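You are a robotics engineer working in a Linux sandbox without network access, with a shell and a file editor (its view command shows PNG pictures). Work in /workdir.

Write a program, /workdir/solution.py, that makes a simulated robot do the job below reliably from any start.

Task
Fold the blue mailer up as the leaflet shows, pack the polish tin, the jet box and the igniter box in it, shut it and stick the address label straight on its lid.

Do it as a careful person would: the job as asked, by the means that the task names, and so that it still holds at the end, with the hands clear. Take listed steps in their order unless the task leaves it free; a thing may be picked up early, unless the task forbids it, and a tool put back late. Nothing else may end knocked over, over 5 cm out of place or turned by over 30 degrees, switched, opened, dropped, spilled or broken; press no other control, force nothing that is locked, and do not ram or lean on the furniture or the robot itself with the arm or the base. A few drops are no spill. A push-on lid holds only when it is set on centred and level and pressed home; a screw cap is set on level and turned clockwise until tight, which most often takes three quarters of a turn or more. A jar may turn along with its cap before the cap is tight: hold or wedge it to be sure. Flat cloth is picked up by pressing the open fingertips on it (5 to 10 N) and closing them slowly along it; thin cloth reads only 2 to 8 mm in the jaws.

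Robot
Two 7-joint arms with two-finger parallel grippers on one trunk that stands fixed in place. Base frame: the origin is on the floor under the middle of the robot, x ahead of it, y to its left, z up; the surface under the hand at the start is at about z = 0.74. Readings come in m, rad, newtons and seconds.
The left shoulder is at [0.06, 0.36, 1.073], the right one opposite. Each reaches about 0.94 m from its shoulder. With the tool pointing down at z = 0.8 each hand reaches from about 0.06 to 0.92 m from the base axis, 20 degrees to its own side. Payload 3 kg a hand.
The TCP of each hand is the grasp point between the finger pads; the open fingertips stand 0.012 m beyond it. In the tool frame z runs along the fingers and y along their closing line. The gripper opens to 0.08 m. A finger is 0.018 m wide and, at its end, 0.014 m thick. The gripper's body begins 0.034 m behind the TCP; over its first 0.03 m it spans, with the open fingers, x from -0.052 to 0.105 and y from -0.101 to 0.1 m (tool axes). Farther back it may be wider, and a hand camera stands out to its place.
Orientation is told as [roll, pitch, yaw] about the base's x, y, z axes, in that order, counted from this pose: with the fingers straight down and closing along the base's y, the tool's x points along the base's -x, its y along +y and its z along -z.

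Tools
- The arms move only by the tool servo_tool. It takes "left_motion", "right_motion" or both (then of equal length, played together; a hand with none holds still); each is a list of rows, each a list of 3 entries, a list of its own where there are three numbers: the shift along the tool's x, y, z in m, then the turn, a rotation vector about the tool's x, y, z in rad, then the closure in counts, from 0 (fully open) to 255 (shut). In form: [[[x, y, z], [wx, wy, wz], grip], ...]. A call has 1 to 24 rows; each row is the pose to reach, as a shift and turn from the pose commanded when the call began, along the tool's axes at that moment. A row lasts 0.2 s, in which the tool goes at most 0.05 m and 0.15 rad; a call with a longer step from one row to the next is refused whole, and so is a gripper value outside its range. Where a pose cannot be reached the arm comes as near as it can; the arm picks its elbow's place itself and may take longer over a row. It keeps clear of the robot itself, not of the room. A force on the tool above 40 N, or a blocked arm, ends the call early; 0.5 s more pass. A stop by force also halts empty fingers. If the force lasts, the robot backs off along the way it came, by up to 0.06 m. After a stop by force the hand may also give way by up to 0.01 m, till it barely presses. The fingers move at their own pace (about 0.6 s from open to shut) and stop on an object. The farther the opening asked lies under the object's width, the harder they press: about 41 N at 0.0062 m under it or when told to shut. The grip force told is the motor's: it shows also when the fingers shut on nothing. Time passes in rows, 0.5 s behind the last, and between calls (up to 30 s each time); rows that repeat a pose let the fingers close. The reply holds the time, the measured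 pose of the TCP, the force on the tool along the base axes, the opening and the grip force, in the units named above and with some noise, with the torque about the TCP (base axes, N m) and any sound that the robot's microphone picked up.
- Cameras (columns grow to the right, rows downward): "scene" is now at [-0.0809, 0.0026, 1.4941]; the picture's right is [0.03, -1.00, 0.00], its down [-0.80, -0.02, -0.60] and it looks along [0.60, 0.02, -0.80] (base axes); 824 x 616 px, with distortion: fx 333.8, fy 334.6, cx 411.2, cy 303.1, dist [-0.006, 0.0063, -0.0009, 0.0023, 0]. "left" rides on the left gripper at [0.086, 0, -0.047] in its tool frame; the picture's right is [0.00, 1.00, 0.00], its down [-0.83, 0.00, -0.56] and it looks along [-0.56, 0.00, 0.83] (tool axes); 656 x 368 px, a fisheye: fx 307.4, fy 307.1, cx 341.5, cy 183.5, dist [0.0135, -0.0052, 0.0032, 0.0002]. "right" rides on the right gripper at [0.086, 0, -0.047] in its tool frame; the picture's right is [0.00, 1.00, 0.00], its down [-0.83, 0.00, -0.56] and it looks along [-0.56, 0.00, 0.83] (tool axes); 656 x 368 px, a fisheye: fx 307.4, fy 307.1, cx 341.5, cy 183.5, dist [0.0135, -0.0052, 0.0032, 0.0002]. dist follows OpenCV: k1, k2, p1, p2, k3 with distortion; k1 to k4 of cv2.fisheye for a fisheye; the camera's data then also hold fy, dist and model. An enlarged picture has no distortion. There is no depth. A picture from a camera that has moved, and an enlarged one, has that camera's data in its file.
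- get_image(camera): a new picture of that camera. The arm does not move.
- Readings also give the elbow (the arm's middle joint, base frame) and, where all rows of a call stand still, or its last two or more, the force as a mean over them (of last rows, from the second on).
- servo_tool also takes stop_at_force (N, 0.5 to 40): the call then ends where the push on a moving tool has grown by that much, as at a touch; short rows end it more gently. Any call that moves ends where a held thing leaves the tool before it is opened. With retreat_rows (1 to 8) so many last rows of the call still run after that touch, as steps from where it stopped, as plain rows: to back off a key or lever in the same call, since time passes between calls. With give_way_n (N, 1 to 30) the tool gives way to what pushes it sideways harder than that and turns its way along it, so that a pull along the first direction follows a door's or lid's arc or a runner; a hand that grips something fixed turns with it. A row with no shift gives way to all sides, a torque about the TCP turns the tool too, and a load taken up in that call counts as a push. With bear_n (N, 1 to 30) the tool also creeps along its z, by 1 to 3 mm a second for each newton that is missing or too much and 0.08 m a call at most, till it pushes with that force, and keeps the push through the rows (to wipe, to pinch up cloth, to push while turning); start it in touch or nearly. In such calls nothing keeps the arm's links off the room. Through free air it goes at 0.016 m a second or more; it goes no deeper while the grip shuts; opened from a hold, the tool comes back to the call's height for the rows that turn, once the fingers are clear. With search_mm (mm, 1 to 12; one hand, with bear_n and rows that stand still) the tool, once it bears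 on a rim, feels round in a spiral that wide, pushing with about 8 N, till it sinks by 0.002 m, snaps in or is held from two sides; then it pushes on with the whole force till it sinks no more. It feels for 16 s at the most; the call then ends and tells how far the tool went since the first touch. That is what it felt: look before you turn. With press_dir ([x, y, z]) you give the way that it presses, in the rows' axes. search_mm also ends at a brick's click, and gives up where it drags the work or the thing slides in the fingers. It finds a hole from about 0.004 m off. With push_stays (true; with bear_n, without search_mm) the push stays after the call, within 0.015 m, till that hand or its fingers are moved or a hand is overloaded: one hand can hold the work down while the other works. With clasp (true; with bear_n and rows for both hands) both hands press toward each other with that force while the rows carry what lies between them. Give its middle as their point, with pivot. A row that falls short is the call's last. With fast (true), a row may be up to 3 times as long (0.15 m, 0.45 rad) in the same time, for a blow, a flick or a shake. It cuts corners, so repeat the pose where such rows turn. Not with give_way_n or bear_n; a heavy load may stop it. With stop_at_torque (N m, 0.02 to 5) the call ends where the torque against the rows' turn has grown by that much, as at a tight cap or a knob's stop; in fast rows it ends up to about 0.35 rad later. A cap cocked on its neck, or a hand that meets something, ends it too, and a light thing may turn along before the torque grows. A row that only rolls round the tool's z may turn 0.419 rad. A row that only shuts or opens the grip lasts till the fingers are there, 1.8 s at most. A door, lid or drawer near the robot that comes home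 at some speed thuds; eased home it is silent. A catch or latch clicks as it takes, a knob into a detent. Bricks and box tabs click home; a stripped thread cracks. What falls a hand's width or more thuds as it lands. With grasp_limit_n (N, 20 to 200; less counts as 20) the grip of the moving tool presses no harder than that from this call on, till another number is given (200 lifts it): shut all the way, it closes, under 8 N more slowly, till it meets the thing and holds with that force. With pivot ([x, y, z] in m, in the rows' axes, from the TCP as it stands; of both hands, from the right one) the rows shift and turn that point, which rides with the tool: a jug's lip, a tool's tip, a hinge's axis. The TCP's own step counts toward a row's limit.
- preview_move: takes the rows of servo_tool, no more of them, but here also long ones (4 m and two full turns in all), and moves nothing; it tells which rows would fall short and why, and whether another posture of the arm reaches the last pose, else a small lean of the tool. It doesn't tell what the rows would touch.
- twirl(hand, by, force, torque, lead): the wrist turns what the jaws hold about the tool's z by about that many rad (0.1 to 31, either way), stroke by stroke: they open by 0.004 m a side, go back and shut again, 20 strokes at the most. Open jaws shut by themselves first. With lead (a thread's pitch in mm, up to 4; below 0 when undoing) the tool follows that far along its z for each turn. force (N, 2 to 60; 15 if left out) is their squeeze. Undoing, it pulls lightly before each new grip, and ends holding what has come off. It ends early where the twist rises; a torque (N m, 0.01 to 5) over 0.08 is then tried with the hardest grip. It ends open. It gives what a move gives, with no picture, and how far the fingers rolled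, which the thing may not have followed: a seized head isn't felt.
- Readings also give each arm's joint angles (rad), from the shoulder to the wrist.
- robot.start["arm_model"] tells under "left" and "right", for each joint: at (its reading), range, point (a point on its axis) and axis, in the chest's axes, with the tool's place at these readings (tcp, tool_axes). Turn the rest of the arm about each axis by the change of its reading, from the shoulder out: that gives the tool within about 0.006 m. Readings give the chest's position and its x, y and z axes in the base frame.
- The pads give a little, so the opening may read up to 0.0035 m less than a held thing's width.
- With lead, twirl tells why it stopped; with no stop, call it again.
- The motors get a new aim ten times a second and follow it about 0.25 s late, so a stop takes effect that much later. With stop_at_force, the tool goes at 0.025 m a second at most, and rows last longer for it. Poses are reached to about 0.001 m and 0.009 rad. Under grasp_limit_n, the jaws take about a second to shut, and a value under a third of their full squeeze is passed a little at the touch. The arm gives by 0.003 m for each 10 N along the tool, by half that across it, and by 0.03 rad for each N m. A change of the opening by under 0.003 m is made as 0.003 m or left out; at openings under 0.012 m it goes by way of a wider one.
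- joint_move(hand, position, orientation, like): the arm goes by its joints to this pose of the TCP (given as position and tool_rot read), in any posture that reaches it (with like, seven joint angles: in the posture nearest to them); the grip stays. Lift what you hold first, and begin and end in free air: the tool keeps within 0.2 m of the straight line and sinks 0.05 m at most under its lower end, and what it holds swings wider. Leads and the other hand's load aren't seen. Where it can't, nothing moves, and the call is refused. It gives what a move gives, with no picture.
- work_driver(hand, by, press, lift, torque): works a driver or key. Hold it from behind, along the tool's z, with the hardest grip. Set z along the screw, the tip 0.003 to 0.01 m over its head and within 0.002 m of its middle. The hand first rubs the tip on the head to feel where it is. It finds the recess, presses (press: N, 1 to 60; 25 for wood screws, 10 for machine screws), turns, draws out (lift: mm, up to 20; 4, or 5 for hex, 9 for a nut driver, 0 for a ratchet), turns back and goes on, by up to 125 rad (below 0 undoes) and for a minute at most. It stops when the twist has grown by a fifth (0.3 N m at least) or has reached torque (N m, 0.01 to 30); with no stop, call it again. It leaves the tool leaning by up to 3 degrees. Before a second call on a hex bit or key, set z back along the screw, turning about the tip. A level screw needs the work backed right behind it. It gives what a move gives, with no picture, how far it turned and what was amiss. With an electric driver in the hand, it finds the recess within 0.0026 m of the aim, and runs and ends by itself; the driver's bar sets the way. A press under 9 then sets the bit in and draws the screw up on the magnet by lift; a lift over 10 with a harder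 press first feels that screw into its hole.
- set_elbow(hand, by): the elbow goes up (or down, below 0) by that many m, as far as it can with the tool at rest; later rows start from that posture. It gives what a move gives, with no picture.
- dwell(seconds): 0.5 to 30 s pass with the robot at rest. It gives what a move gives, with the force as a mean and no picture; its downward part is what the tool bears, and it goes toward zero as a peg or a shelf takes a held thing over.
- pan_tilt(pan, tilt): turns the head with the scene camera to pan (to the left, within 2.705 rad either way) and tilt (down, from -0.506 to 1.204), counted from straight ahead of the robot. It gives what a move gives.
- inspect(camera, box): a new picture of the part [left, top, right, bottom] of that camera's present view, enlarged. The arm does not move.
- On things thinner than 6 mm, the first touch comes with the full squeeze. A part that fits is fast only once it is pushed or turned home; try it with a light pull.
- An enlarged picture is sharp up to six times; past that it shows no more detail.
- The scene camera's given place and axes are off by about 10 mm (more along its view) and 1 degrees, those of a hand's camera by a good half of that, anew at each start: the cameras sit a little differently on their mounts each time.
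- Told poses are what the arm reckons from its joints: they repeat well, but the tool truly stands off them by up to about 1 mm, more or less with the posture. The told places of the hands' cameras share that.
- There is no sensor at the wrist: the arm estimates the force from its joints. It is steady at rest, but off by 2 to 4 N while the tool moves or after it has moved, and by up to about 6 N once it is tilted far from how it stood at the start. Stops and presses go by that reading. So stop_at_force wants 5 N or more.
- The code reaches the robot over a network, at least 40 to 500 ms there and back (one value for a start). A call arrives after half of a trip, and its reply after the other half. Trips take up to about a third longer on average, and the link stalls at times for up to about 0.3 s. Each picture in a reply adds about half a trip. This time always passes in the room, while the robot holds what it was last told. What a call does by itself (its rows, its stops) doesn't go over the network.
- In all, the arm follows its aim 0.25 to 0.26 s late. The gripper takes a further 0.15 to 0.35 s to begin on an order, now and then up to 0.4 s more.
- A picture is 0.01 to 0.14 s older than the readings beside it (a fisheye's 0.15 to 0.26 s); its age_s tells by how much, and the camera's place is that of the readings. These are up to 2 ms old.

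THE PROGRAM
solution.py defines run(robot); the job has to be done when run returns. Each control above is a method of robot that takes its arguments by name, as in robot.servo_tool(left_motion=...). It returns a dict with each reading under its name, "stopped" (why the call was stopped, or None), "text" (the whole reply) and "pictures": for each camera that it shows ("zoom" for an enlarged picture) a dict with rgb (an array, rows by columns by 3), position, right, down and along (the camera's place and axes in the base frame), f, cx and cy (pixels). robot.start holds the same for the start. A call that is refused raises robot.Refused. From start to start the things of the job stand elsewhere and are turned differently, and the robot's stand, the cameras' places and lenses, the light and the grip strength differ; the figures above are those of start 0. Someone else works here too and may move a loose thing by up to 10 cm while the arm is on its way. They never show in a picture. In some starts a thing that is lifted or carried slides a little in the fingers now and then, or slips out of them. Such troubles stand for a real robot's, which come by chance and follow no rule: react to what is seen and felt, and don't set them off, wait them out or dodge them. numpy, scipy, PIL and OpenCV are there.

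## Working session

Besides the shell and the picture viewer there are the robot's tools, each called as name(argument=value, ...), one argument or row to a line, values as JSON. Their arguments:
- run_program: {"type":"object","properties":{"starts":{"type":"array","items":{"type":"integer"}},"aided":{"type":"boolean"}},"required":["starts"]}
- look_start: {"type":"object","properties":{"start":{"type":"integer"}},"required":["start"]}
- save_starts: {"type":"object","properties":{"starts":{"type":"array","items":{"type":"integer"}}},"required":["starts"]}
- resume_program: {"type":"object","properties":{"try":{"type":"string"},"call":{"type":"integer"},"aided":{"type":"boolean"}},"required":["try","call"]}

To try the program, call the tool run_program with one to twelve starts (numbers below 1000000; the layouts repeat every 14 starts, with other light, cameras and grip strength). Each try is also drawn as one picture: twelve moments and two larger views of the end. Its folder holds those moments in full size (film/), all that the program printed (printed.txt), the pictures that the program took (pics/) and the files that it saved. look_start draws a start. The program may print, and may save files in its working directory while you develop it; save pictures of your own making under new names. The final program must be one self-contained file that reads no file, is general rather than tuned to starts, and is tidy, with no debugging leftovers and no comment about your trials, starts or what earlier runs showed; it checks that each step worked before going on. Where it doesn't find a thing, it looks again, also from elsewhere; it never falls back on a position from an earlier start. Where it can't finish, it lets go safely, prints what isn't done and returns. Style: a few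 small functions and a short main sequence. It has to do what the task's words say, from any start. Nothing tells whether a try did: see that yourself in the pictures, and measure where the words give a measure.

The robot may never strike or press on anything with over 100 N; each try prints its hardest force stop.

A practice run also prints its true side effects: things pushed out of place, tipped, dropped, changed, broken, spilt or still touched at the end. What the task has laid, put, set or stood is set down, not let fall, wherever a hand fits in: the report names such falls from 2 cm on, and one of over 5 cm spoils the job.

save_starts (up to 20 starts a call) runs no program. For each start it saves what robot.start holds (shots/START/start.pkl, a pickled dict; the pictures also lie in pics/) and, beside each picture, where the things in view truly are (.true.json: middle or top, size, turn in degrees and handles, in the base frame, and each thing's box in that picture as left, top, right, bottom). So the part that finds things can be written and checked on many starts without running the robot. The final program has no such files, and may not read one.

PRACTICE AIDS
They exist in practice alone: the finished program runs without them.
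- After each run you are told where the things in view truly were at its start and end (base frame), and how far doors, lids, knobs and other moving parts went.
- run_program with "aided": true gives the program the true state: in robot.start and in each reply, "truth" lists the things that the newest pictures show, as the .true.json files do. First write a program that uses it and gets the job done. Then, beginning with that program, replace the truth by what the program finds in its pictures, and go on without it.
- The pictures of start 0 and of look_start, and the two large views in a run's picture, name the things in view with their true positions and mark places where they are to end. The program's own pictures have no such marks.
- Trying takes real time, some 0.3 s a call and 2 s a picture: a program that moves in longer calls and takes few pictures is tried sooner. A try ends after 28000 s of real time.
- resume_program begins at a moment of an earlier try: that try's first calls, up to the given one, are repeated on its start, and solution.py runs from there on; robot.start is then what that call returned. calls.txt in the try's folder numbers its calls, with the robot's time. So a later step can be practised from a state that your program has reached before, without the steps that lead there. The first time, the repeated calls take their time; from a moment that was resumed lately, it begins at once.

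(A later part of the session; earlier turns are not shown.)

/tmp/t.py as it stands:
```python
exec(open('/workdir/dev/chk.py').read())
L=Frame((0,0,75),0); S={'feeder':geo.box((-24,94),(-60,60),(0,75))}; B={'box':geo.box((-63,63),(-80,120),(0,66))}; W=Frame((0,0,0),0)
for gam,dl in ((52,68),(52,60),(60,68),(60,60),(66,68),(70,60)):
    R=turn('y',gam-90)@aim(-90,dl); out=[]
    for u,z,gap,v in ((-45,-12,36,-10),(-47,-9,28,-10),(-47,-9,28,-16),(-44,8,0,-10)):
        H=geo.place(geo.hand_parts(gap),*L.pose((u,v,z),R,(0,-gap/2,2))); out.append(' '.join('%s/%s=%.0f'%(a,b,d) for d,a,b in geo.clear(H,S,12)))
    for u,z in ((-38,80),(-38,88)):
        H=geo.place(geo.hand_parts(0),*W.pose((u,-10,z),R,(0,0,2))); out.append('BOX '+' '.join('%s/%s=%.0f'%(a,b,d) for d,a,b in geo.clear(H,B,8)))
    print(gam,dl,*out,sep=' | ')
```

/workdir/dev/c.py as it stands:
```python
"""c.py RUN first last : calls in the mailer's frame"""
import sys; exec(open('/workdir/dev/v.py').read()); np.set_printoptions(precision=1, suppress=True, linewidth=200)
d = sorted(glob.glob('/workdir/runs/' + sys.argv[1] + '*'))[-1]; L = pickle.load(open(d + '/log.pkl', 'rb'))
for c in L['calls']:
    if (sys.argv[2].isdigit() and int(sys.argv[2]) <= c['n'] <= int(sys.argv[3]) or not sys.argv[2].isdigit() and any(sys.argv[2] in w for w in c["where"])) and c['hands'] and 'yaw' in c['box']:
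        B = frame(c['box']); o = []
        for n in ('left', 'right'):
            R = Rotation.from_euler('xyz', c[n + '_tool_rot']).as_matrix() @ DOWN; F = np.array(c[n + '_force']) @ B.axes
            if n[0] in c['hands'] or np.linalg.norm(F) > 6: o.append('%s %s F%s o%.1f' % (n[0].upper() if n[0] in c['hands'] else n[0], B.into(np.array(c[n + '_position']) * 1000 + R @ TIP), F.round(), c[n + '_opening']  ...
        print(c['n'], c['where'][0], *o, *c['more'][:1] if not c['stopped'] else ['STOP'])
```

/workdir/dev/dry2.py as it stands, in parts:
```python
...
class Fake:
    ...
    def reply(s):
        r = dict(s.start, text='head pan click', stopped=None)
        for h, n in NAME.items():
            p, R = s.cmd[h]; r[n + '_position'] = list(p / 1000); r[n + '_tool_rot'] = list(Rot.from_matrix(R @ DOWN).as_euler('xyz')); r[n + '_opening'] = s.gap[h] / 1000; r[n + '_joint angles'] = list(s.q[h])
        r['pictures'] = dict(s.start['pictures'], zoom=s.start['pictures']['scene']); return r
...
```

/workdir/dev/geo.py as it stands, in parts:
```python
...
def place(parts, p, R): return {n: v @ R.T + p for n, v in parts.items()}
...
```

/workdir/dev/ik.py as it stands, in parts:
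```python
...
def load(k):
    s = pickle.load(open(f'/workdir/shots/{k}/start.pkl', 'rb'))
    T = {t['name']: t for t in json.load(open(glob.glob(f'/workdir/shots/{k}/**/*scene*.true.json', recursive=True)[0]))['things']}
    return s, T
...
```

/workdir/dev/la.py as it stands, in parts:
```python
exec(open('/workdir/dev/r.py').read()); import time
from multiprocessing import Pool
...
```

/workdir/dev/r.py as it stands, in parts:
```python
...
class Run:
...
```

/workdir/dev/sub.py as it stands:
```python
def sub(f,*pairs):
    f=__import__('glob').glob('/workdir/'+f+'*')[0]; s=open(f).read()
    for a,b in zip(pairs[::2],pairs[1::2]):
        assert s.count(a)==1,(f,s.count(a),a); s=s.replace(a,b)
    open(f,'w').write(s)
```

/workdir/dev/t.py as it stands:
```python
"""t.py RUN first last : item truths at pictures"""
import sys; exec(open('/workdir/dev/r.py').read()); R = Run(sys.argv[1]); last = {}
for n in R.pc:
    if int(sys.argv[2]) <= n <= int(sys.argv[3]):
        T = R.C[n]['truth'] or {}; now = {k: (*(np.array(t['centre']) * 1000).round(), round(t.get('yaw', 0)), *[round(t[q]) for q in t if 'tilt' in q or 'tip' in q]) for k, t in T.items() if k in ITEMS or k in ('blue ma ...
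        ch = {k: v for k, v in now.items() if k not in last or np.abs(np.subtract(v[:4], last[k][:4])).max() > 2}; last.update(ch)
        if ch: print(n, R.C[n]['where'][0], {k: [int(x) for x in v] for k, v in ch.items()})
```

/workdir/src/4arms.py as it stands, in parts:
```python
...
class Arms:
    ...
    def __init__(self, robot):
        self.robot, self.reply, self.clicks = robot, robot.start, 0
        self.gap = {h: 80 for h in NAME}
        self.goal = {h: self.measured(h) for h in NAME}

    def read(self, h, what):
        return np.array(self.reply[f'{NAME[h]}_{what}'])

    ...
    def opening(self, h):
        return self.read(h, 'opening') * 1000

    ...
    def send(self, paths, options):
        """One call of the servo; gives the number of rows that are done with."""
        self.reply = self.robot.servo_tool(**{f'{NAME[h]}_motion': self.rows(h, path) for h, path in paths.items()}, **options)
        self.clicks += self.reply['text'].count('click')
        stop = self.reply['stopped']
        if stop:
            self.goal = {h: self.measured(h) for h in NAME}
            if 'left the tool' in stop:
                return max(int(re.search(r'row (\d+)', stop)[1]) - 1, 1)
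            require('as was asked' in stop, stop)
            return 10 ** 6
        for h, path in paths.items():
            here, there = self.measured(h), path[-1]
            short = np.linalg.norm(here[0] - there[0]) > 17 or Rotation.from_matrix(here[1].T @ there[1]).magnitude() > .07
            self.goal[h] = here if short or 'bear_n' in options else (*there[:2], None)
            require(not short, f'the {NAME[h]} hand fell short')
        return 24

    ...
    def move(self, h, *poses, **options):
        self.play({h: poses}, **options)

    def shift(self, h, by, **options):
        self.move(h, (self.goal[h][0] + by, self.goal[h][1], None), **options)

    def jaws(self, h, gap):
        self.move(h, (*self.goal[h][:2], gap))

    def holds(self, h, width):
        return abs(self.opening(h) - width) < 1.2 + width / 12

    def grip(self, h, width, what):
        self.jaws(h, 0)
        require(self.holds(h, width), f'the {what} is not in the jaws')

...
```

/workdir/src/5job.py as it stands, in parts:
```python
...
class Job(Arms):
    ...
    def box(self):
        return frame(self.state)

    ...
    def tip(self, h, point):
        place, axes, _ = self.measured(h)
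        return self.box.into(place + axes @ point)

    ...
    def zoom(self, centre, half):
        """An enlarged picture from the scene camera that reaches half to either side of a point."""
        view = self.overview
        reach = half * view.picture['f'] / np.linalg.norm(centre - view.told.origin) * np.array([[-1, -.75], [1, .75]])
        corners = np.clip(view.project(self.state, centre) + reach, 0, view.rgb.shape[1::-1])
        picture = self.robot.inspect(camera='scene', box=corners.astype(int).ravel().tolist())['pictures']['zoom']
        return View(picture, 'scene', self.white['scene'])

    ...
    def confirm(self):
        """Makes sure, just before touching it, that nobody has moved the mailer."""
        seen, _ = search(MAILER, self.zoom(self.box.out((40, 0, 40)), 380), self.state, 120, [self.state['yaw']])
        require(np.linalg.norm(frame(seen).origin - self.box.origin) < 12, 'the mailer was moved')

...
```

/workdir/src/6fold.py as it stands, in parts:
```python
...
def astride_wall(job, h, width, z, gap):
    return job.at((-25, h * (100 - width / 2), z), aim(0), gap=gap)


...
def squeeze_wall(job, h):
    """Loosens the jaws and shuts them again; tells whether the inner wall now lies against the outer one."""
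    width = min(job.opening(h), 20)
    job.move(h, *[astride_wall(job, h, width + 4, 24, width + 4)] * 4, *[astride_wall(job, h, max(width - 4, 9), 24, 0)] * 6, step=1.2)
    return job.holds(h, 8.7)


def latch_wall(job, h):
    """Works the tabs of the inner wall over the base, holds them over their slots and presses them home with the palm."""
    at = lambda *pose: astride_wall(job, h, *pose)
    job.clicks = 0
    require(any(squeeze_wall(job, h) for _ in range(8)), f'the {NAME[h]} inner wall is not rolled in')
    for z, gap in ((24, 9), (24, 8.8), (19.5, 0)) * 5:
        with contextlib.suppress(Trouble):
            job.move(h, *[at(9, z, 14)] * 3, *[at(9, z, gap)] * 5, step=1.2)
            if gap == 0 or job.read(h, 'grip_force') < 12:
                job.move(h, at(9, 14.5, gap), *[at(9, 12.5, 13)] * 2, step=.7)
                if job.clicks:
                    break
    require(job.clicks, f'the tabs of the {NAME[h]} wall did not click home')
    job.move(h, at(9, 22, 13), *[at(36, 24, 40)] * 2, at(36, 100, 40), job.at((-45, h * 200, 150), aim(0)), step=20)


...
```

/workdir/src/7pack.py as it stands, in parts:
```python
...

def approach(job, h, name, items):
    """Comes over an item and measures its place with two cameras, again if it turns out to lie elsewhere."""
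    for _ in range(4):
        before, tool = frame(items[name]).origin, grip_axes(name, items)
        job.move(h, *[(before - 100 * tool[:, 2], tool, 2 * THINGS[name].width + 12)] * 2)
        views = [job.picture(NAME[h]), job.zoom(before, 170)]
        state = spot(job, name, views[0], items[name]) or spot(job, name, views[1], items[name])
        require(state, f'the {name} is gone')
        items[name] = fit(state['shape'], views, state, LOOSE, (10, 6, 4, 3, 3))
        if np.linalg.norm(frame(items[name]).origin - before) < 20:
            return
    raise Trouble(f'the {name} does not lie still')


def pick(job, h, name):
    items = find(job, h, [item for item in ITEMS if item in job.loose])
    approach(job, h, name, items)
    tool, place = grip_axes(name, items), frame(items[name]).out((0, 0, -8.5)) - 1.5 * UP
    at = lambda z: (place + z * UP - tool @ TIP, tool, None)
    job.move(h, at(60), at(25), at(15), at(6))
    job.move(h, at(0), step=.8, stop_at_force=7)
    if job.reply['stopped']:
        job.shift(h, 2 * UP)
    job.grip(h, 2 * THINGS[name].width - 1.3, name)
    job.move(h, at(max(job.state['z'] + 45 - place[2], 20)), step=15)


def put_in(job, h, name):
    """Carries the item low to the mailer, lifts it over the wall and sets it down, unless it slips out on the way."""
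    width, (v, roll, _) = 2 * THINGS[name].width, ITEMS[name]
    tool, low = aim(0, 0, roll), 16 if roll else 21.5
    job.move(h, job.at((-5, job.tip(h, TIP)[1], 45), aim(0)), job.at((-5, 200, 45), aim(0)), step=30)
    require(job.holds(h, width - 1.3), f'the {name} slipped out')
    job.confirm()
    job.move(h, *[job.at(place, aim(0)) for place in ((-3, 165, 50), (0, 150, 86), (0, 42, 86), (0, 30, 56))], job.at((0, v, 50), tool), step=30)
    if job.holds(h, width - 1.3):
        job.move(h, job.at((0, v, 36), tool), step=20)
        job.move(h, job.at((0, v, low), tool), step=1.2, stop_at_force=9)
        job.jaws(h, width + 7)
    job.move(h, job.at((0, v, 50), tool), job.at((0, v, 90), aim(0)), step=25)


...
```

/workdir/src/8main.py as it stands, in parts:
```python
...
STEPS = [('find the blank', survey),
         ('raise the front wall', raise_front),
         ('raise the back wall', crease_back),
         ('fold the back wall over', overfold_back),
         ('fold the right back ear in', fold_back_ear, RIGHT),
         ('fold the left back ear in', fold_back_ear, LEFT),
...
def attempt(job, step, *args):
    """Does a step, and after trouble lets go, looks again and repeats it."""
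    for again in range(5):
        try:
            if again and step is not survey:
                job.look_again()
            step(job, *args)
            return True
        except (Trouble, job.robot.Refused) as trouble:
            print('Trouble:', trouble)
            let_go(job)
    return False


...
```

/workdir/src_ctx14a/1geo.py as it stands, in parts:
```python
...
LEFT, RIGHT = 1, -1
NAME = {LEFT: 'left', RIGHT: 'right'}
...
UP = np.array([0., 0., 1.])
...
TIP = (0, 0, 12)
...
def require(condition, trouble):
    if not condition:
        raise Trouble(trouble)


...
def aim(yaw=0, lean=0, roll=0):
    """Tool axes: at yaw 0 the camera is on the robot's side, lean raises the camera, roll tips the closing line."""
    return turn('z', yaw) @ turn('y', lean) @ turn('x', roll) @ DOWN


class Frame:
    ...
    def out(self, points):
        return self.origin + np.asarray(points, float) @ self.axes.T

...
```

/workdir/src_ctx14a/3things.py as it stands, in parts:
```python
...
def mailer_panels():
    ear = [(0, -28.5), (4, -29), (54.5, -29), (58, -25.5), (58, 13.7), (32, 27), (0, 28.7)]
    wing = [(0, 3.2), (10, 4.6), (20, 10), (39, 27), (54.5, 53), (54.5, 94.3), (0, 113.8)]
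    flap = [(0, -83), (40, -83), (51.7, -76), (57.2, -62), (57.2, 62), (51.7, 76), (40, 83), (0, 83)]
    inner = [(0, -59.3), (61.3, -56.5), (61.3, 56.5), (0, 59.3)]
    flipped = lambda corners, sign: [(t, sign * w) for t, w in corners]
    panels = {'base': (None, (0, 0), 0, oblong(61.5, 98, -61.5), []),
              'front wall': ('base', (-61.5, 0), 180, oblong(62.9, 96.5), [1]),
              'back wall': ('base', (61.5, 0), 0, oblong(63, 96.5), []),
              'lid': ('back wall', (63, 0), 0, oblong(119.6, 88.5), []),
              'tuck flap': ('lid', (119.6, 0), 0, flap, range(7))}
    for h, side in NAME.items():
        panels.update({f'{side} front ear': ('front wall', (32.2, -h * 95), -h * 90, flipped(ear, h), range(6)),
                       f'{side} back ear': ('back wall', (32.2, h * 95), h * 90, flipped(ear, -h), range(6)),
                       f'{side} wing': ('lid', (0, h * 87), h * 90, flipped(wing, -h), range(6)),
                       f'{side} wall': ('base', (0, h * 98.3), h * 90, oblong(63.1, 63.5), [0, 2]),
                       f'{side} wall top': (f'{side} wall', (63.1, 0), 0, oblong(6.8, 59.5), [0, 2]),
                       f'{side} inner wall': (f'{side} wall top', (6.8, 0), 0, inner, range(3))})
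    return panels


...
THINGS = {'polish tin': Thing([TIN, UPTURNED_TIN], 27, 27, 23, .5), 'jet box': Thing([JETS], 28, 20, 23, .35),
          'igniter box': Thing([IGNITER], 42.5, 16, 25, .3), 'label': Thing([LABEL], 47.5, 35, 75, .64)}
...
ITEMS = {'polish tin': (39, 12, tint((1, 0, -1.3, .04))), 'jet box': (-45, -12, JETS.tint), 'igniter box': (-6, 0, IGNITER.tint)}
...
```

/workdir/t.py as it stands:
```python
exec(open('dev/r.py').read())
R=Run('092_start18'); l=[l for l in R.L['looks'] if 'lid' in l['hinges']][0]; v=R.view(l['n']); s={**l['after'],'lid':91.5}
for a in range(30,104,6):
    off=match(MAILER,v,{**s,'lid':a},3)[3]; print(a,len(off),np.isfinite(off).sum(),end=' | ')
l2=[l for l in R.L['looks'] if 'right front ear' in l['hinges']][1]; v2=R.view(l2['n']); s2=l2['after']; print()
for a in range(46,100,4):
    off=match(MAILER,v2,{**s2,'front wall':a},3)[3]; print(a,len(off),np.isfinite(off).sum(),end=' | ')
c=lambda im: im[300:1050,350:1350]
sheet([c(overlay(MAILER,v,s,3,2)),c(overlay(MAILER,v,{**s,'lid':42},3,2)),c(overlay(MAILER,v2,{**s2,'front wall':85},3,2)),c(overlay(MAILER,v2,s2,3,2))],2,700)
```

```bash
cd /workdir && python3 dev/t.py 131_start56 301 413; cat dev/r.py; ls runs/131_start56/pics | sed -n 55,100p | tr '\n' ' '; grep -n "" runs/131_start56/report.txt 2>/dev/null | head; ls runs/131_start56
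```

```text
301 look:466 {'blue mailer': [493, 0, 741, -88, 0], 'polish tin': [495, 40, 751, -16, 0], 'jet box': [494, -49, 751, 1, 0], 'igniter box': [484, 385, 757, -91, 0], 'spares board': [492, 386, 744, -87, 0]}
323 look_again:474 {'igniter box': [476, 314, 756, 3, 32]}
388 look_again:474 {'igniter box': [476, 291, 748, 2, 180]}
402 confirm:481 {'igniter box': [480, 199, 786, 2, 180], 'spares board': [493, 380, 744, -87, 0]}
409 pack:955 {'igniter box': [492, -7, 751, 2, 180]}
"""helpers for logged runs"""
import pickle, glob, json, sys, os
for f in sorted(glob.glob('/workdir/src/*.py')): exec(compile(open(f).read(), f, 'exec'))
exec(open('/workdir/dev/v.py').read().split('\n', 2)[2]); np.set_printoptions(precision=2, suppress=True, linewidth=200)
class Run:
    def __init__(s, pat):
        s.d = sorted(glob.glob('/workdir/runs/' + pat + '*'))[-1]; s.L = pickle.load(open(s.d + '/log.pkl', 'rb')); s.C = {c['n']: c for c in s.L['calls']}
        s.files = sorted(glob.glob(s.d + '/pics/*.png'), key=lambda f: int(os.path.basename(f).split('_')[0]))
        s.pc = [c['n'] for c in s.L['calls'] if c['name'] in ('get_image', 'inspect')]; s.files = s.files[-len(s.pc):]
        s.white = s.L['steps'][-1]['white']
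    def view(s, n):
        f = s.files[s.pc.index(n)]; p = json.load(open(f[:-3] + 'json')); p['rgb'] = cv2.imread(f)[..., ::-1]; cam = f.split('_')[-1][:-4].replace('zoom', 'scene')
        return View(p, cam, np.array(s.white[cam]))
    def calls(s, name, kind=None): return [n for n, c in s.C.items() if any(name in w for w in c['where']) and (kind is None or c['name'] == kind)]
    def job(s, n):
        j = Job.__new__(Job); j.state = dict(s.C[n]['box']); j.white = s.white; j.zoom = lambda *a: s.view(n); return j
175_zoom.json 175_zoom.png 177_zoom.json 177_zoom.png 193_zoom.json 193_zoom.png 195_zoom.json 195_zoom.png 209_zoom.json 209_zoom.png 212_zoom.json 212_zoom.png 242_zoom.json 242_zoom.png 243_zoom.json 243_zoom.png 245_zoom.json 245_zoom.png 255_zoom.json 255_zoom.png 257_zoom.json 257_zoom.png 283_zoom.json 283_zoom.png 284_zoom.json 284_zoom.png 286_zoom.json 286_zoom.png 296_zoom.json 296_zoom.png 297_zoom.json 297_zoom.png 299_zoom.json 299_zoom.png 300_zoom.json 300_zoom.png 301_zoom.json 301_zoom.png 303_left.json 303_left.png 304_zoom.json 304_zoom.png 310_zoom.json 310_zoom.png 317_left.json 317_left.png calls.txt
film
film.png
log.pkl
pics
printed.txt
solution.py
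```

```bash
cd /workdir && cat > dev/x.py <<'E'
exec(open('/workdir/dev/r.py').read())
R = Run('131_start56'); ims = []
for n in R.pc:
    if 326 <= n <= 398 and 'approach' in R.C[n]['where'][0]:
        f = R.files[R.pc.index(n)]; im = cv2.imread(f); print(n, f.split('/')[-1], R.C[n]['truth'].get('igniter box'))
        if 'left' in f: ims.append(im[:, 128:528])
cv2.imwrite('a.png', np.vstack([np.hstack(ims[:2]), np.hstack(ims[2:4])]))
E
python3 dev/x.py
```

```text
330 377_left.png {'name': 'igniter box', 'centre': [0.476, 0.314, 0.756], 'size': [0.085, 0.032, 0.017], 'yaw': 3.0, 'tilt': 32, 'foot_top_z': [0.74, 0.771]}
331 378_zoom.png {'name': 'igniter box', 'centre': [0.476, 0.314, 0.756], 'size': [0.085, 0.032, 0.017], 'yaw': 3.0, 'tilt': 32, 'foot_top_z': [0.74, 0.771]}
352 400_left.png {'name': 'igniter box', 'centre': [0.476, 0.314, 0.756], 'size': [0.085, 0.032, 0.017], 'yaw': 3.0, 'tilt': 31, 'foot_top_z': [0.74, 0.771]}
353 401_zoom.png {'name': 'igniter box', 'centre': [0.476, 0.314, 0.756], 'size': [0.085, 0.032, 0.017], 'yaw': 3.0, 'tilt': 31, 'foot_top_z': [0.74, 0.771]}
374 422_left.png {'name': 'igniter box', 'centre': [0.475, 0.315, 0.756], 'size': [0.085, 0.032, 0.017], 'yaw': 3.0, 'tilt': 33, 'foot_top_z': [0.74, 0.772]}
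375 423_zoom.png {'name': 'igniter box', 'centre': [0.475, 0.315, 0.756], 'size': [0.085, 0.032, 0.017], 'yaw': 3.0, 'tilt': 33, 'foot_top_z': [0.74, 0.772]}
395 444_left.png {'name': 'igniter box', 'centre': [0.476, 0.291, 0.748], 'size': [0.085, 0.032, 0.017], 'yaw': 2.0, 'tilt': 180, 'foot_top_z': [0.74, 0.757]}
396 445_zoom.png {'name': 'igniter box', 'centre': [0.476, 0.291, 0.748], 'size': [0.085, 0.032, 0.017], 'yaw': 2.0, 'tilt': 180, 'foot_top_z': [0.74, 0.757]}
```

View /workdir/a.png

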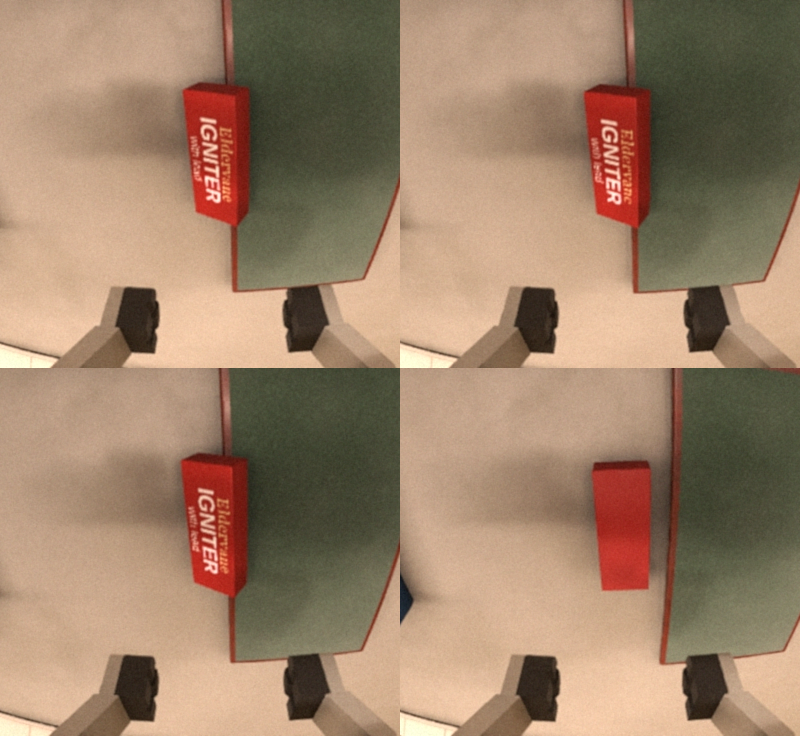

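```bash
cd /workdir && cat > dev/cl.py <<'E'
import sys, glob, pickle, numpy as np, re
for pat in sys.argv[1:]:
  for d in sorted(glob.glob('/workdir/runs/' + pat + '*')):
    try: L = pickle.load(open(d + '/log.pkl', 'rb'))
    except Exception: continue
    T = {}
    for c in L['calls']:
        if c['truth']: T.update(c['truth'])
    o = [(c['n'], c['hands'][0], c['where'][0].split(':')[0][:5], ' '.join(c['more']).count('click')) for c in L['calls'] if 'click' in ' '.join(c['more'])]
    print(d.split('/')[-1], *['%d%s:%s:%d' % x for x in o], '|', *['%.0f/%.0f/%.0f' % tuple(T.get(f'{s} {k}', {}).get('now', -1) for k in ('wall', 'wall top', 'inner wall')) for s in ('left', 'right')])
E
python3 dev/cl.py 130 131 121; python3 dev/c.py 131_start64 latch_wall;  python3 dev/c.py 131_start61 latch_wall
```

```text
130_start45 173l:latch:2 208r:latch:2 | 90/87/92 90/89/91
130_start46 173l:latch:2 197r:latch:2 | 90/90/89 90/89/90
130_start47 174l:latch:2 209r:latch:2 | 90/89/90 90/90/90
130_start48 181l:latch:2 208r:latch:2 | 90/88/91 90/87/92
130_start49 176l:latch:2 212r:latch:2 | 90/88/91 90/88/91
130_start50 180l:latch:2 215r:latch:2 | 90/88/91 90/89/90
130_start51 179l:latch:2 202r:latch:2 | 90/90/90 90/89/90
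130_start52 179l:latch:2 214r:latch:2 | 90/88/92 90/89/90
131_start53 174l:latch:2 210r:latch:2 | 90/87/92 90/86/93
131_start54 176l:latch:2 213r:latch:2 | 90/89/90 90/90/90
131_start56 194l:latch:2 232r:latch:2 | 90/88/91 90/84/95
131_start57 171l:latch:2 205r:squee:2 | 90/87/92 90/89/90
131_start58 173l:latch:2 211r:latch:2 | 90/89/91 90/89/90
131_start59 172l:latch:2 210r:latch:2 | 90/89/91 90/88/91
131_start60 174l:latch:2 199r:latch:2 | 90/91/89 90/90/90
131_start61 204l:latch:2 267r:latch:2 | 90/89/91 90/88/92
131_start62 173l:latch:2 197r:latch:2 | 90/88/91 90/89/91
131_start63 172l:latch:2 207r:latch:2 | 90/89/90 90/89/91
131_start64 215l:latch:2 250r:latch:2 | 90/81/98 90/88/91
131_start69 172l:latch:2 200r:latch:2 | 90/87/92 90/89/90
121_start35 176l:latch:2 211r:latch:2 | 90/87/92 90/89/90
121_start36 173l:latch:2 208r:latch:2 | 90/88/91 90/89/90
121_start37 178l:latch:2 201r:squee:2 | 90/88/91 90/89/90
121_start38 178l:latch:2 214r:latch:2 | 90/87/92 90/89/90
121_start39 175l:latch:2 213r:latch:2 | 90/91/89 90/88/91
121_start40 | 0/-0/0 0/-0/-0
121_start41 177l:latch:2 208r:latch:2 | 90/87/92 90/88/91
121_start42 173l:latch:2 208r:latch:2 | 90/89/91 90/88/91
213 squeeze_wall:830 L [-24.9  92.8  26.7] F[-2.  4.  6.] o9.0 r [ 63.1 -49.  207.5] F[-0. -1. 10.] o2.5
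214 latch_wall:841 L [-24.8  94.6  24.6] F[ 0. -0. -1.] o9.4 r [ 63.  -48.1 207.3] F[-1.  1. 11.] o2.5
215 latch_wall:843 L [-24.   93.9  19.5] F[-2.  1. 12.] o12.4 r [ 62.6 -48.1 207.4] F[-1.  1. 11.] o2.5 heard: click, click
216 latch_wall:847 L [-45.4 199.8 151.3] F[ 1.  1. -1.] o39.4 r [ 62.8 -49.  207.4] F[-1. -2. 11.] o2.5
248 squeeze_wall:830 l [ 61.4  49.4 206.4] F[-0.  3.  5.] o2.5 R [-24.3 -90.3  27.9] F[-1.  1. 12.] o16.6
249 squeeze_wall:830 l [ 61.6  49.4 206.3] F[0. 3. 6.] o2.5 R [-24.7 -94.1  24.6] F[-1. -2.  3.] o9.0
250 latch_wall:841 R [-25.  -95.6  23.6] F[1. 0. 0.] o9.2 STOP
251 latch_wall:841 R [-24.9 -95.6  23.6] F[ 0. -0.  1.] o9.2
252 latch_wall:841 R [-24.9 -95.6  23.6] F[ 0. -0.  1.] o9.5
253 latch_wall:843 R [-23.7 -94.5  18.8] F[-1. -1. 16.] o12.4
254 latch_wall:847 R [ -44.8 -200.   150.1] F[-1.  2.  2.] o39.4
199 squeeze_wall:830 L [-24.9  90.6  27.3] F[ 2. -3.  8.] o18.5 r [ 61.2 -48.3 206.3] F[1. 1. 9.] o2.6
200 squeeze_wall:830 L [-25.1  93.8  25.9] F[1. 4. 8.] o9.1 r [ 61.7 -49.4 206.4] F[ 0. -3.  9.] o2.6
201 latch_wall:841 L [-24.7  96.6  24.5] F[-0.  3.  6.] o9.1 STOP
202 latch_wall:841 L [-24.6  96.1  24.6] F[0. 4. 3.] o9.1
203 latch_wall:841 L [-24.9  96.   24.1] F[1. 3. 1.] o9.4
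204 latch_wall:843 L [-23.8  94.7  20.3] F[-2.  5. 23.] o12.5 heard: click, click
205 latch_wall:847 L [-44.7 200.2 150.4] F[1. 0. 1.] o40.6
237 squeeze_wall:830 R [-24.4 -92.7  27.5] F[-0.  0.  1.] o9.1 STOP
263 squeeze_wall:830 l [ 61.2  49.  206.5] F[3. 3. 7.] o2.6 R [-27.2 -92.3  25.4] F[ 1. -1.  1.] o9.1
264 latch_wall:841 l [ 60.7  47.4 206.4] F[ 2. -1. 10.] o2.6 R [-27.2 -94.6  25.6] F[1. 3. 1.] o10.1
265 latch_wall:843 l [ 60.4  47.5 206.4] F[ 2. -1.  9.] o2.6 R [-26.6 -94.3  22.4] F[-3.  0. 23.] o13.2
266 latch_wall:841 l [ 60.7  47.3 206.5] F[ 2. -1. 11.] o2.6 R [-27.  -95.6  24.9] F[1. 2. 0.] o9.8
267 latch_wall:843 l [ 60.3  47.1 206.4] F[ 2. -2. 10.] o2.6 R [-26.7 -94.5  20.6] F[-2. -0. 18.] o12.5 heard: click, click
268 latch_wall:847 l [ 60.9  49.1 206.2] F[2. 4. 9.] o2.6 R [ -46.7 -201.1  150.2] F[0. 1. 1.] o39.6
```

```bash
cd /workdir && cat > dev/h.py <<'E'
"""h.py RUN names : history of hinges"""
import sys, glob, pickle
d = sorted(glob.glob('/workdir/runs/' + sys.argv[1] + '*'))[-1]; L = pickle.load(open(d + '/log.pkl', 'rb')); last = None
for c in L['calls']:
    if c['truth']:
        v = [c['truth'].get(n, {}).get('now') for n in sys.argv[2:]]
        if any(x is not None for x in v) and v != last: print(c['n'], c['where'][:2], v); last = v
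print(L['calls'][-1]['truth'] or '')
E
python3 dev/h.py 131_start56 'right wall top' 'right inner wall' 'right wall'| tail -22; python3 dev/h.py 131_start64 'left wall top' 'left inner wall' 'left wall' | tail -22; python3 - <<'E'
import pickle
L = pickle.load(open('/workdir/runs/131_start64/log.pkl','rb'))
T = [c['truth'] for c in L['calls'] if c['truth']]
print(T[-3].get('left wall top'), T[-3].get('lid'), T[-3].get('blue mailer'))
print([c['tail'] for c in L['calls'] if c['n']==215])
E
```

```text
115 ['confirm:481', 'hold_side:597'] [-0.0, -0.0, 0.0]
128 ['look:466', 'look:1203'] [-0.8, 0.8, None]
130 ['confirm:481', 'hold_side:597'] [-0.8, 0.8, 0.0]
142 ['look:466', 'look:1203'] [None, 0.9, None]
144 ['confirm:481', 'hold_side:597'] [-0.9, 0.9, 0.0]
158 ['look:466', 'look:1203'] [None, 0.8, None]
173 ['look:466', 'look:1203'] [-0.7, 0.8, None]
202 ['look:466', 'look:1203'] [None, 0.7, None]
253 ['look:466', 'look:1203'] [84.0, None, 89.6]
273 ['pack:955'] [84.0, 95.3, None]
277 ['look:466', 'look:1203'] [84.0, None, 89.6]
283 ['approach:913', 'pick:924'] [84.0, None, None]
297 ['pack:955'] [84.0, 95.3, None]
301 ['look:466', 'look:1203'] [84.0, None, 89.6]
409 ['pack:955'] [84.0, 95.3, None]
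413 ['look:466', 'look:1203'] [84.0, None, 89.6]
416 ['confirm:481', 'grip_flap:782'] [84.0, 95.3, 89.6]
431 ['look:466', 'look:1203'] [84.0, None, 89.6]
458 ['look:466', 'look:1203'] [83.9, 95.4, 89.6]
500 ['look:466', 'look:1203'] [83.9, None, 89.6]
501 ['find:883', 'measure_label:1048'] [83.9, 95.4, 89.6]

5 ['view_from_above:504', 'survey:525'] [0.0, 0.0, 0.0]
7 ['view_from_above:504', 'survey:525'] [0.0, None, 0.0]
9 ['view_from_above:504', 'survey:525'] [0.0, 0.0, 0.0]
14 ['view_from_above:504', 'survey:525'] [None, None, 0.0]
108 ['confirm:481', 'hold_side:597'] [-0.0, -0.0, 0.1]
122 ['confirm:481', 'hold_side:597'] [-0.4, 0.3, 0.0]
181 ['confirm:481', 'hold_side:597'] [-0.3, 0.3, 0.1]
196 ['confirm:481', 'hold_side:597'] [-0.3, 0.3, 0.0]
226 ['confirm:481', 'grip_flap:782'] [81.6, 97.7, 89.6]
268 ['approach:913', 'pick:924'] [81.4, 97.8, 89.6]
282 ['pack:955'] [81.4, 97.8, None]
292 ['approach:913', 'pick:924'] [81.4, 97.8, 89.6]
306 ['pack:955'] [81.4, 97.8, None]
315 ['approach:913', 'pick:924'] [81.4, 97.8, 89.6]
329 ['pack:955'] [81.4, 97.8, None]
336 ['confirm:481', 'grip_flap:782'] [81.4, 97.8, 89.6]
346 ['look:466', 'look:1203'] [81.4, None, 89.6]
365 ['confirm:481', 'grip_flap:782'] [81.4, 97.9, 89.6]
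390 ['look:466', 'look:1203'] [81.3, 98.0, 89.6]
432 ['look:466', 'look:1203'] [81.2, 98.1, 89.6]
436 ['measure_label:1050', 'measure_label:1254'] [81.2, None, None]

{'name': 'blue mailer left wall top', 'centre': [0.485, 0.095, 0.805], 'moves': 'turns', 'axis': [1.0, 0.03, 0.0], 'pivot': [0.485, 0.099, 0.804], 'now': 81.2, 'shut_open': [90.0, 0.0]} None {'name': 'blue mailer', 'centre': [0.488, 0.0, 0.741], 'size': [0.196, 0.123, 0.003], 'yaw': -88.0, 'tilt': 0, 'foot_top_z': [0.74, 0.743]}
["025\nright_grip_force: 42.1\nright_joint angles: [0.476, 0.012, -0.143, 2.416, 0.7, 0.661, -1.744]\nright_elbow: [0.1409, -0.331, 1.3879]\nleft joints allow a turn about the tool's z of: [5.061, -2.094]\nchest position: [-0.0005, 0.0001, 1.0731]\nchest axes: [[1.0, 0.0, 0.0004], [0.0, 1.0, 0.0], [-0.0004, 0.0, 1.0]]\nhead pan, tilt: [-0.194, 0.984]\nheard: click, click\nstops so far: 2, the hardest at 40 N"]
```

```bash
cd /workdir && cat > dev/x1.py <<'E'
def only(job, h=LEFT):
    at = lambda *pose: astride_wall(job, h, *pose)
    def pr(tag):
        job.zoom(job.box.out((0, 95, 50)), 125); T = job.robot.truth
        print(tag, [T.get('left ' + k, {}).get('now') for k in ('wall', 'wall top', 'inner wall')], job.tip(h, TIP).round(1), (job.read(h, 'force') @ job.box.axes).round(), job.opening(h))
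    job.move(h, at(9, 14.5, 9), *[at(9, 12.5, 13)] * 2, step=.7); print(job.clicks); pr('pressed')
    job.move(h, at(9, 22, 13), step=20); pr('up')
    job.move(h, *[at(36, 24, 40)] * 2, at(36, 100, 40), job.at((-45, h * 200, 150), aim(0)), step=20); pr('away')
    for z in (12.5, 10.5):
        job.move(h, at(20, 100, 30), at(20, 26, 30)); job.move(h, at(9, 24, 18), at(9, z, 18), step=1); pr('again')
        job.move(h, at(9, 22, 18), *[at(36, 24, 40)] * 2, at(36, 100, 40), job.at((-45, h * 200, 150), aim(0)), step=20); pr('away')
STEPS[9] = ('l', only)
E
./build resume=131_start64:9 call=214 upto=9 extra=dev/x1.py
```

```text
resume 131_start64 call 214
```

resume_program(
  try="131_start64",
  call=214,
  aided=true,
)

```text
start 64: the program ran to its end; ended at 480 s after 16 calls; force stops 2, the hardest at 40 N; side effects: kit box flap is still touched; picture: runs/132_start64/film.png
truly, at the start (base frame, m): blue mailer middle [0.366, -0.165, 0.741], turned -91.0 degrees; polish tin middle [0.499, 0.216, 0.757], turned -106.0 degrees; blue mailer inside top [0.37, -0.165, 0.743], turned -91.0 degrees; jet box middle [0.342, 0.302, 0.757], turned -25.0 degrees; igniter box middle [0.422, 0.239, 0.757], turned -110.0 degrees; address label middle [0.431, -0.508, 0.815], turned -104.0 degrees; blue mailer right lid wing middle [0.55, -0.278, 0.741], turned to 0.0 degrees (shut 90.0, open 0.0); blue mailer right back ear middle [0.456, -0.289, 0.741], turned to 0.0 degrees (shut 90.0, open 0.0); label feeder middle [0.465, -0.517, 0.777], turned -104.0 degrees; blue mailer tuck flap middle [0.638, -0.169, 0.741], turned to -0.0 degrees (shut 90.0, open 0.0); blue mailer lid middle [0.55, -0.168, 0.741], turned to -0.0 degrees (shut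 90.0, open 0.0); blue mailer back wall middle [0.459, -0.166, 0.741], turned to -0.0 degrees (shut 90.0, open 0.0); mailer leaflet middle [0.867, -0.156, 0.873], turned -93.0 degrees; blue mailer right wall top middle [0.364, -0.33, 0.741], turned to 0.0 degrees (shut 90.0, open 0.0); blue mailer right inner wall middle [0.363, -0.364, 0.741], turned to 0.0 degrees (shut 90.0, open 0.0); blue mailer right outer wall middle [0.364, -0.295, 0.741], turned to 0.0 degrees (shut 90.0, open 0.0)
truly, at the end (base frame, m): blue mailer middle [0.471, -0.105, 0.742], turned -92.0 degrees; polish tin middle [0.499, 0.216, 0.757], turned -106.0 degrees; blue mailer inside top [0.475, -0.105, 0.743], turned -92.0 degrees; jet box middle [0.342, 0.302, 0.757], turned -25.0 degrees; igniter box middle [0.422, 0.239, 0.757], turned -110.0 degrees; address label middle [0.431, -0.508, 0.815], turned -104.0 degrees; blue mailer tuck flap middle [0.531, -0.107, 0.952], turned to -0.7 degrees (shut 90.0, open 0.0); blue mailer lid middle [0.532, -0.107, 0.864], turned to 2.0 degrees (shut 90.0, open 0.0); blue mailer right lid wing middle [0.528, -0.218, 0.865], turned to 0.7 degrees (shut 90.0, open 0.0); blue mailer left lid wing middle [0.537, 0.003, 0.865], turned to 0.0 degrees (shut 90.0, open 0.0); blue mailer left wall top middle [0.474, -0.01, 0.805], turned to 87.5 degrees (shut 90.0, open 0.0); blue mailer left front ear middle [0.439, -0.008, 0.773], turned to 89.5 degrees (shut 90.0, open 0.0); blue mailer left outer wall middle [0.475, -0.006, 0.773], turned to 89.6 degrees (shut 90.0, open 0.0); blue mailer left inner wall middle [0.474, -0.014, 0.774], turned to 91.8 degrees (shut 90.0, open 0.0); blue mailer left back ear middle [0.509, -0.011, 0.772], turned to 89.5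 degrees (shut 90.0, open 0.0); blue mailer back wall middle [0.533, -0.107, 0.773], turned to 88.9 degrees (shut 90.0, open 0.0)
truly, parts that move: blue mailer right lid wing turns from 90 (shut) to 0 (open) degrees: 0 at the start, 0 to 0.8 on the way, 0.7 at the end; blue mailer right back ear turns from 90 (shut) to 0 (open) degrees: 0 at the start, -0.1 to 170.9 on the way, 88.6 at the end; blue mailer tuck flap turns from 90 (shut) to 0 (open) degrees: -0 at the start, -1.3 to 2.4 on the way, -0.7 at the end; blue mailer lid turns from 90 (shut) to 0 (open) degrees: -0 at the start, -0.2 to 8.8 on the way, 2 at the end; blue mailer back wall turns from 90 (shut) to 0 (open) degrees: -0 at the start, -0 to 88.9 on the way, 88.9 at the end; blue mailer right wall top turns from 90 (shut) to 0 (open) degrees: 0 at the start, -0.8 to 0 on the way, -0.8 at the end; blue mailer right inner wall turns from 90 (shut) to 0 (open) degrees: 0 at the start, 0 to 1.2 on the way, 0.7 at the end; blue mailer right outer wall turns from 90 (shut) to 0 (open) degrees: 0 at the start, 0 to 1.4 on the way, 0.1 at the end
 #9@2142
pressed [90.2, 82.8, 96.5] [-24.5  93.9  19.3] [-3.  1. 14.] 12.4
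up [89.6, 82.4, 97.3] [-25.2  96.   21.3] [-0.  0. -2.] 12.8
away [89.6, 82.0, 97.3] [-46.1 200.5 150.3] [ 1.  1. -1.] 39.6
again [90.4, 83.4, 95.9] [-24.8  94.6  19.3] [-5.  1. 14.] 17.6
away [89.6, 83.4, 95.9] [-46.2 200.6 150.3] [-1.  1.  1.] 39.6
again [90.4, 88.3, 92.1] [-24.8  94.3  18.8] [-5.  0. 18.] 17.6
away [89.6, 87.5, 91.8] [-45.7 200.7 150. ] [ 1.  0. -1.] 39.6
The mailer is folded, packed, shut and labelled.
```

```bash
cd /workdir && cp -r src src_ctx15a && cat > dev/e.py <<'E'
exec(open('dev/sub.py').read())
sub('src/4', "self.robot, self.reply, self.clicks = robot, robot.start, 0\n        self.gap = {h: 80 for h in NAME}",
    "self.robot, self.reply = robot, robot.start\n        self.gap, self.clicked = {h: 80 for h in NAME}, set()",
    "        self.clicks += self.reply['text'].count('click')\n", "        if 'click' in self.reply['text']:\n            self.clicked.update(paths)\n")
sub('src/6', "    job.move(h, *[astride_wall(job, h, width + 4, 24, width + 4)] * 4,", "    with contextlib.suppress(Trouble):\n        job.move(h, *[astride_wall(job, h, width + 4, 24, width + 4)] * 4,",
    "    job.clicks = 0\n", "",
    "                if job.clicks:\n                    break", "                if h in job.clicked:\n                    job.shift(h, (job.read(h, 'force')[2] - 25) * .4 * UP, step=.6)\n                    break",
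    "require(job.clicks, f'", "require(h in job.clicked, f'")
sub('src/7', """    job.grip(h, 2 * THINGS[name].width - 1.3, name)
    job.move(h, at(max(job.state['z'] + 45 - place[2], 20)), step=15)
""", """    job.jaws(h, 0)
    require(12 < job.opening(h) < 2 * THINGS[name].width + 4.5, f'the {name} is not in the jaws')
""",
"""    width, (v, roll, _) = 2 * THINGS[name].width, ITEMS[name]
    tool, low = aim(0, 0, roll), 16 if roll else 21.5
    job.move(h, job.at((-5, job.tip(h, TIP)[1], 45), aim(0)), job.at((-5, 200, 45), aim(0)), step=30)
    require(job.holds(h, width - 1.3), f'the {name} slipped out')
    job.confirm()
    job.move(h, *[job.at(place, aim(0)) for place in ((-3, 165, 50), (0, 150, 86), (0, 42, 86), (0, 30, 56))], job.at((0, v, 50), tool), step=30)
    if job.holds(h, width - 1.3):
        job.move(h, job.at((0, v, 36), tool), step=20)
        job.move(h, job.at((0, v, low), tool), step=1.2, stop_at_force=9)
        job.jaws(h, width + 7)
    job.move(h, job.at((0, v, 50), tool), job.at((0, v, 90), aim(0)), step=25)
""", """    (v, roll, _), start = ITEMS[name], job.tip(h, TIP)
    overhang, tool = max(start[2] - 19, 0), aim(0, 0, roll)
    at = lambda u, v, z, tool=aim(0): job.at((u, v, z + overhang), tool)
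    job.shift(h, (45 + overhang - start[2]) * UP, step=15)
    job.move(h, at(-5, start[1], 45), at(-5, 200, 45), step=30)
    require(job.opening(h) > 12, f'the {name} slipped out')
    job.confirm()
    job.move(h, at(-3, 165, 50), at(0, 150, 86), at(0, 42, 86), at(0, 30, 56), at(0, v, 50, tool), step=30)
    if job.opening(h) > 12:
        job.move(h, at(0, v, 36, tool), step=20)
        job.move(h, job.at((0, v, 16 if roll else 21.5), tool), step=1.2, stop_at_force=9)
        job.jaws(h, job.opening(h) + 8)
    job.move(h, at(0, v, 50, tool), at(0, v, 90), step=25)
""")
sub('src/8', "range(5)", "range(7)")
E
python3 dev/e.py && grep -n "clicks" src/* dev/shim.py; cat dev/sub.py; ./build tries resume=131_start56:13 call=322 upto=13; python3 dev/c.py 131_start56 312 326
```

```text
def sub(f,*pairs):
    f=__import__('glob').glob('/workdir/'+f+'*')[0]; s=open(f).read()
    for a,b in zip(pairs[::2],pairs[1::2]):
        assert s.count(a)==1,(f,s.count(a),a); s=s.replace(a,b)
    open(f,'w').write(s)
resume 131_start56 call 322
312 put_in:939 L [ -5.7 274.1  45.1] F[ 0.  1. -1.] o0.0 STOP
313 put_in:939 L [ -5.3 200.2  45. ] F[-0. -0. -1.] o0.0
314 let_go:1141 R [ -57.3 -387.8  307.3] F[ 2. -1. -1.] o49.5
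315 let_go:1142 R [ -58.2 -387.6  376.9] F[ 1. -2.  2.] o49.5
316 let_go:1143 R [ -58.8 -417.2  378.9] F[-0.  0. -1.] o49.5
317 park:421 R [ -58.2 -388.4  307. ] F[ 2. -1.  0.] o49.5
318 let_go:1142 L [ -5.2 199.5 114.6] F[-0. -0. -1.] o0.0
319 let_go:1143 L [ -3.4 229.9 257.6] F[ 0. -1. -0.] o0.0
320 park:421 L [-31.4 391.8 307.4] F[-1. -1.  0.] o0.0
322 park:421 L [-30.5 392.  307.2] F[-1. -1.  1.] o0.0 R [ -57.8 -387.7  306.7] F[ 0. -2.  1.] o49.5
324 park:421 L [-30.4 391.7 307.1] F[-1. -1.  1.] o0.0 R [ -58.  -387.9  306.7] F[ 1. -1.  1.] o49.5
```

resume_program(
  try="131_start56",
  call=322,
  aided=true,
)

```text
start 56: the program ran to its end; ended at 683 s after 47 calls; force stops 1, the hardest at 40 N; side effects: none; picture: runs/133_start56/film.png
truly, at the start (base frame, m): blue mailer middle [0.424, 0.026, 0.741], turned -85.0 degrees; polish tin middle [0.383, 0.353, 0.757], turned -48.0 degrees; blue mailer inside top [0.428, 0.027, 0.743], turned -85.0 degrees; jet box middle [0.42, 0.427, 0.757], turned 4.0 degrees; igniter box middle [0.484, 0.385, 0.757], turned -91.0 degrees; address label middle [0.516, -0.352, 0.815], turned -70.0 degrees; blue mailer right outer wall middle [0.435, -0.103, 0.741], turned to 0.0 degrees (shut 90.0, open 0.0); blue mailer right front ear middle [0.343, -0.103, 0.741], turned to -0.0 degrees (shut 90.0, open 0.0); blue mailer front wall middle [0.332, 0.019, 0.741], turned to 0.0 degrees (shut 90.0, open 0.0); blue mailer right wall top middle [0.438, -0.138, 0.741], turned to 0.0 degrees (shut 90.0, open 0.0); spares board middle [0.492, 0.386, 0.744], turned -87.0 degrees; blue mailer right back ear middle [0.526, -0.088, 0.741], turned to 0.0 degrees (shut 90.0, open 0.0); blue mailer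 back wall middle [0.517, 0.034, 0.741], turned to -0.0 degrees (shut 90.0, open 0.0); blue mailer right inner wall middle [0.44, -0.172, 0.741], turned to 0.0 degrees (shut 90.0, open 0.0); blue mailer left inner wall middle [0.409, 0.225, 0.741], turned to 0.0 degrees (shut 90.0, open 0.0); blue mailer left wall top middle [0.411, 0.191, 0.741], turned to 0.0 degrees (shut 90.0, open 0.0)
truly, at the end (base frame, m): blue mailer middle [0.493, 0.0, 0.741], turned -88.0 degrees; polish tin middle [0.495, 0.039, 0.751], turned -16.0 degrees; blue mailer inside top [0.497, 0.0, 0.743], turned -88.0 degrees; jet box middle [0.494, -0.049, 0.751], turned 1.0 degrees; igniter box middle [0.494, -0.006, 0.759], turned 1.0 degrees; address label middle [0.516, -0.352, 0.815], turned -70.0 degrees; label feeder middle [0.549, -0.34, 0.777], turned -70.0 degrees; spares board middle [0.492, 0.386, 0.744], turned -87.0 degrees; blue mailer left lid wing middle [0.551, 0.112, 0.865], turned to 0.5 degrees (shut 90.0, open 0.0); blue mailer right lid wing middle [0.559, -0.108, 0.865], turned to 0.1 degrees (shut 90.0, open 0.0); blue mailer left wall top middle [0.49, 0.095, 0.805], turned to 88.2 degrees (shut 90.0, open 0.0); blue mailer right wall top middle [0.497, -0.095, 0.805], turned to 84.0 degrees (shut 90.0, open 0.0); blue mailer left outer wall middle [0.49, 0.098, 0.773], turned to 89.6 degrees (shut 90.0, open 0.0); blue mailer right outer wall middle [0.497, -0.099, 0.773], turned to 89.6 degrees (shut 90.0, open 0.0); blue mailer left inner wall middle [0.49, 0.091, 0.774], turned to 91.1 degrees (shut 90.0, open 0.0); blue mailer tuck flap middle [0.555, 0.002, 0.952], turned to -0.3 degrees (shut 90.0, open 0.0)
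truly, parts that move: blue mailer right outer wall turns from 90 (shut) to 0 (open) degrees: 0 at the start, -0.1 to 90.4 on the way, 89.6 at the end; blue mailer right front ear turns from 90 (shut) to 0 (open) degrees: -0 at the start, -32.9 to 170 on the way, 89.5 at the end; blue mailer front wall turns from 90 (shut) to 0 (open) degrees: 0 at the start, 0 to 149.9 on the way, 89.4 at the end; blue mailer right wall top turns from 90 (shut) to 0 (open) degrees: 0 at the start, -0.9 to 96 on the way, 84 at the end; blue mailer right back ear turns from 90 (shut) to 0 (open) degrees: 0 at the start, 0 to 171.2 on the way, 89.5 at the end; blue mailer back wall turns from 90 (shut) to 0 (open) degrees: -0 at the start, -0 to 89.6 on the way, 89.6 at the end; blue mailer right inner wall turns from 90 (shut) to 0 (open) degrees: 0 at the start, 0 to 109.7 on the way, 95.3 at the end; blue mailer left inner wall turns from 90 (shut) to 0 (open) degrees: 0 at the start, 0 to 109 on the way, 91.1 at the end
 #13@322Trouble: the igniter box slipped out
 (494 -1 2) RWT=90/84;  STOP 361 ['put_in:949', 'pack:957'] row 16 (left hand): the force on t
  RWT=90/84;The mailer is folded, packed, shut and labelled.
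```

```bash
cd /workdir && python3 dev/c.py 133_start56 323 370 | grep -v "park\|let_go"; python3 dev/t.py 133_start56 320 380
```

```text
326 approach:914 L [ -8.9 313.4 113.3] F[-0. -0.  1.] o44.0
329 pick:929 L [ -6.7 314.4  19.5] F[ 1. -0.  2.] o44.0
330 pick:930 L [ -6.1 314.1  13.4] F[1. 0. 2.] o44.0
331 pick:933 L [ -5.2 312.9  20.1] F[-2. -3. 17.] o22.8
332 put_in:942 L [ -7.  314.5  39.8] F[-0. -1. -1.] o17.5
333 put_in:943 L [ -5.1 199.   47.2] F[1. 0. 0.] o0.0 STOP
334 put_in:943 L [ -5.2 199.9  46.2] F[ 1. -1.  0.] o0.0
350 approach:914 L [-11.5 235.5 112.8] F[ 1. -1.  0.] o44.0
353 pick:929 L [ -7.4 229.1  29.2] F[ 1. -1.  1.] o44.0
354 pick:930 L [ -6.7 228.9  23.4] F[ 1. -1.  1.] o44.0
355 pick:933 L [ -7.  229.   23.2] F[ 1. -1.  1.] o16.4
356 put_in:942 L [ -7.5 228.6  50.1] F[ 1. -0. -2.] o16.4
357 put_in:943 L [ -5.3 199.6  49.3] F[-0.  1.  1.] o16.4
359 put_in:946 L [-0.8 -6.8 54.8] F[ 1.  0. -0.] o16.4
360 put_in:948 L [-0.7 -7.  41.9] F[-1. -0.  1.] o16.4
361 put_in:949 L [-0.7 -7.3 26.2] F[-0. -0.  2.] o16.4 STOP
362 put_in:950 L [-0.7 -7.3 26.2] F[-0. -0.  1.] o24.4
363 put_in:951 L [-0.1 -5.7 93.4] F[ 0. -2. -1.] o24.4
364 pack:958 L [-10.1  -0.  150. ] F[ 1. -1. -1.] o80.0
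366 pack:961 L [-20.5 220.3 189.9] F[ 1. -2.  1.] o80.0
323 clearest:543 {'blue mailer': [493, 0, 741, -88, 0], 'polish tin': [495, 40, 751, -16, 0], 'jet box': [494, -49, 751, 1, 0], 'igniter box': [476, 314, 756, 3, 32], 'spares board': [492, 386, 744, -87, 0]}
344 look_again:475 {'igniter box': [480, 237, 756, 2, 90]}
358 confirm:482 {'igniter box': [483, 199, 783, 2, 94]}
365 pack:959 {'igniter box': [494, -6, 759, 1, 90]}
```

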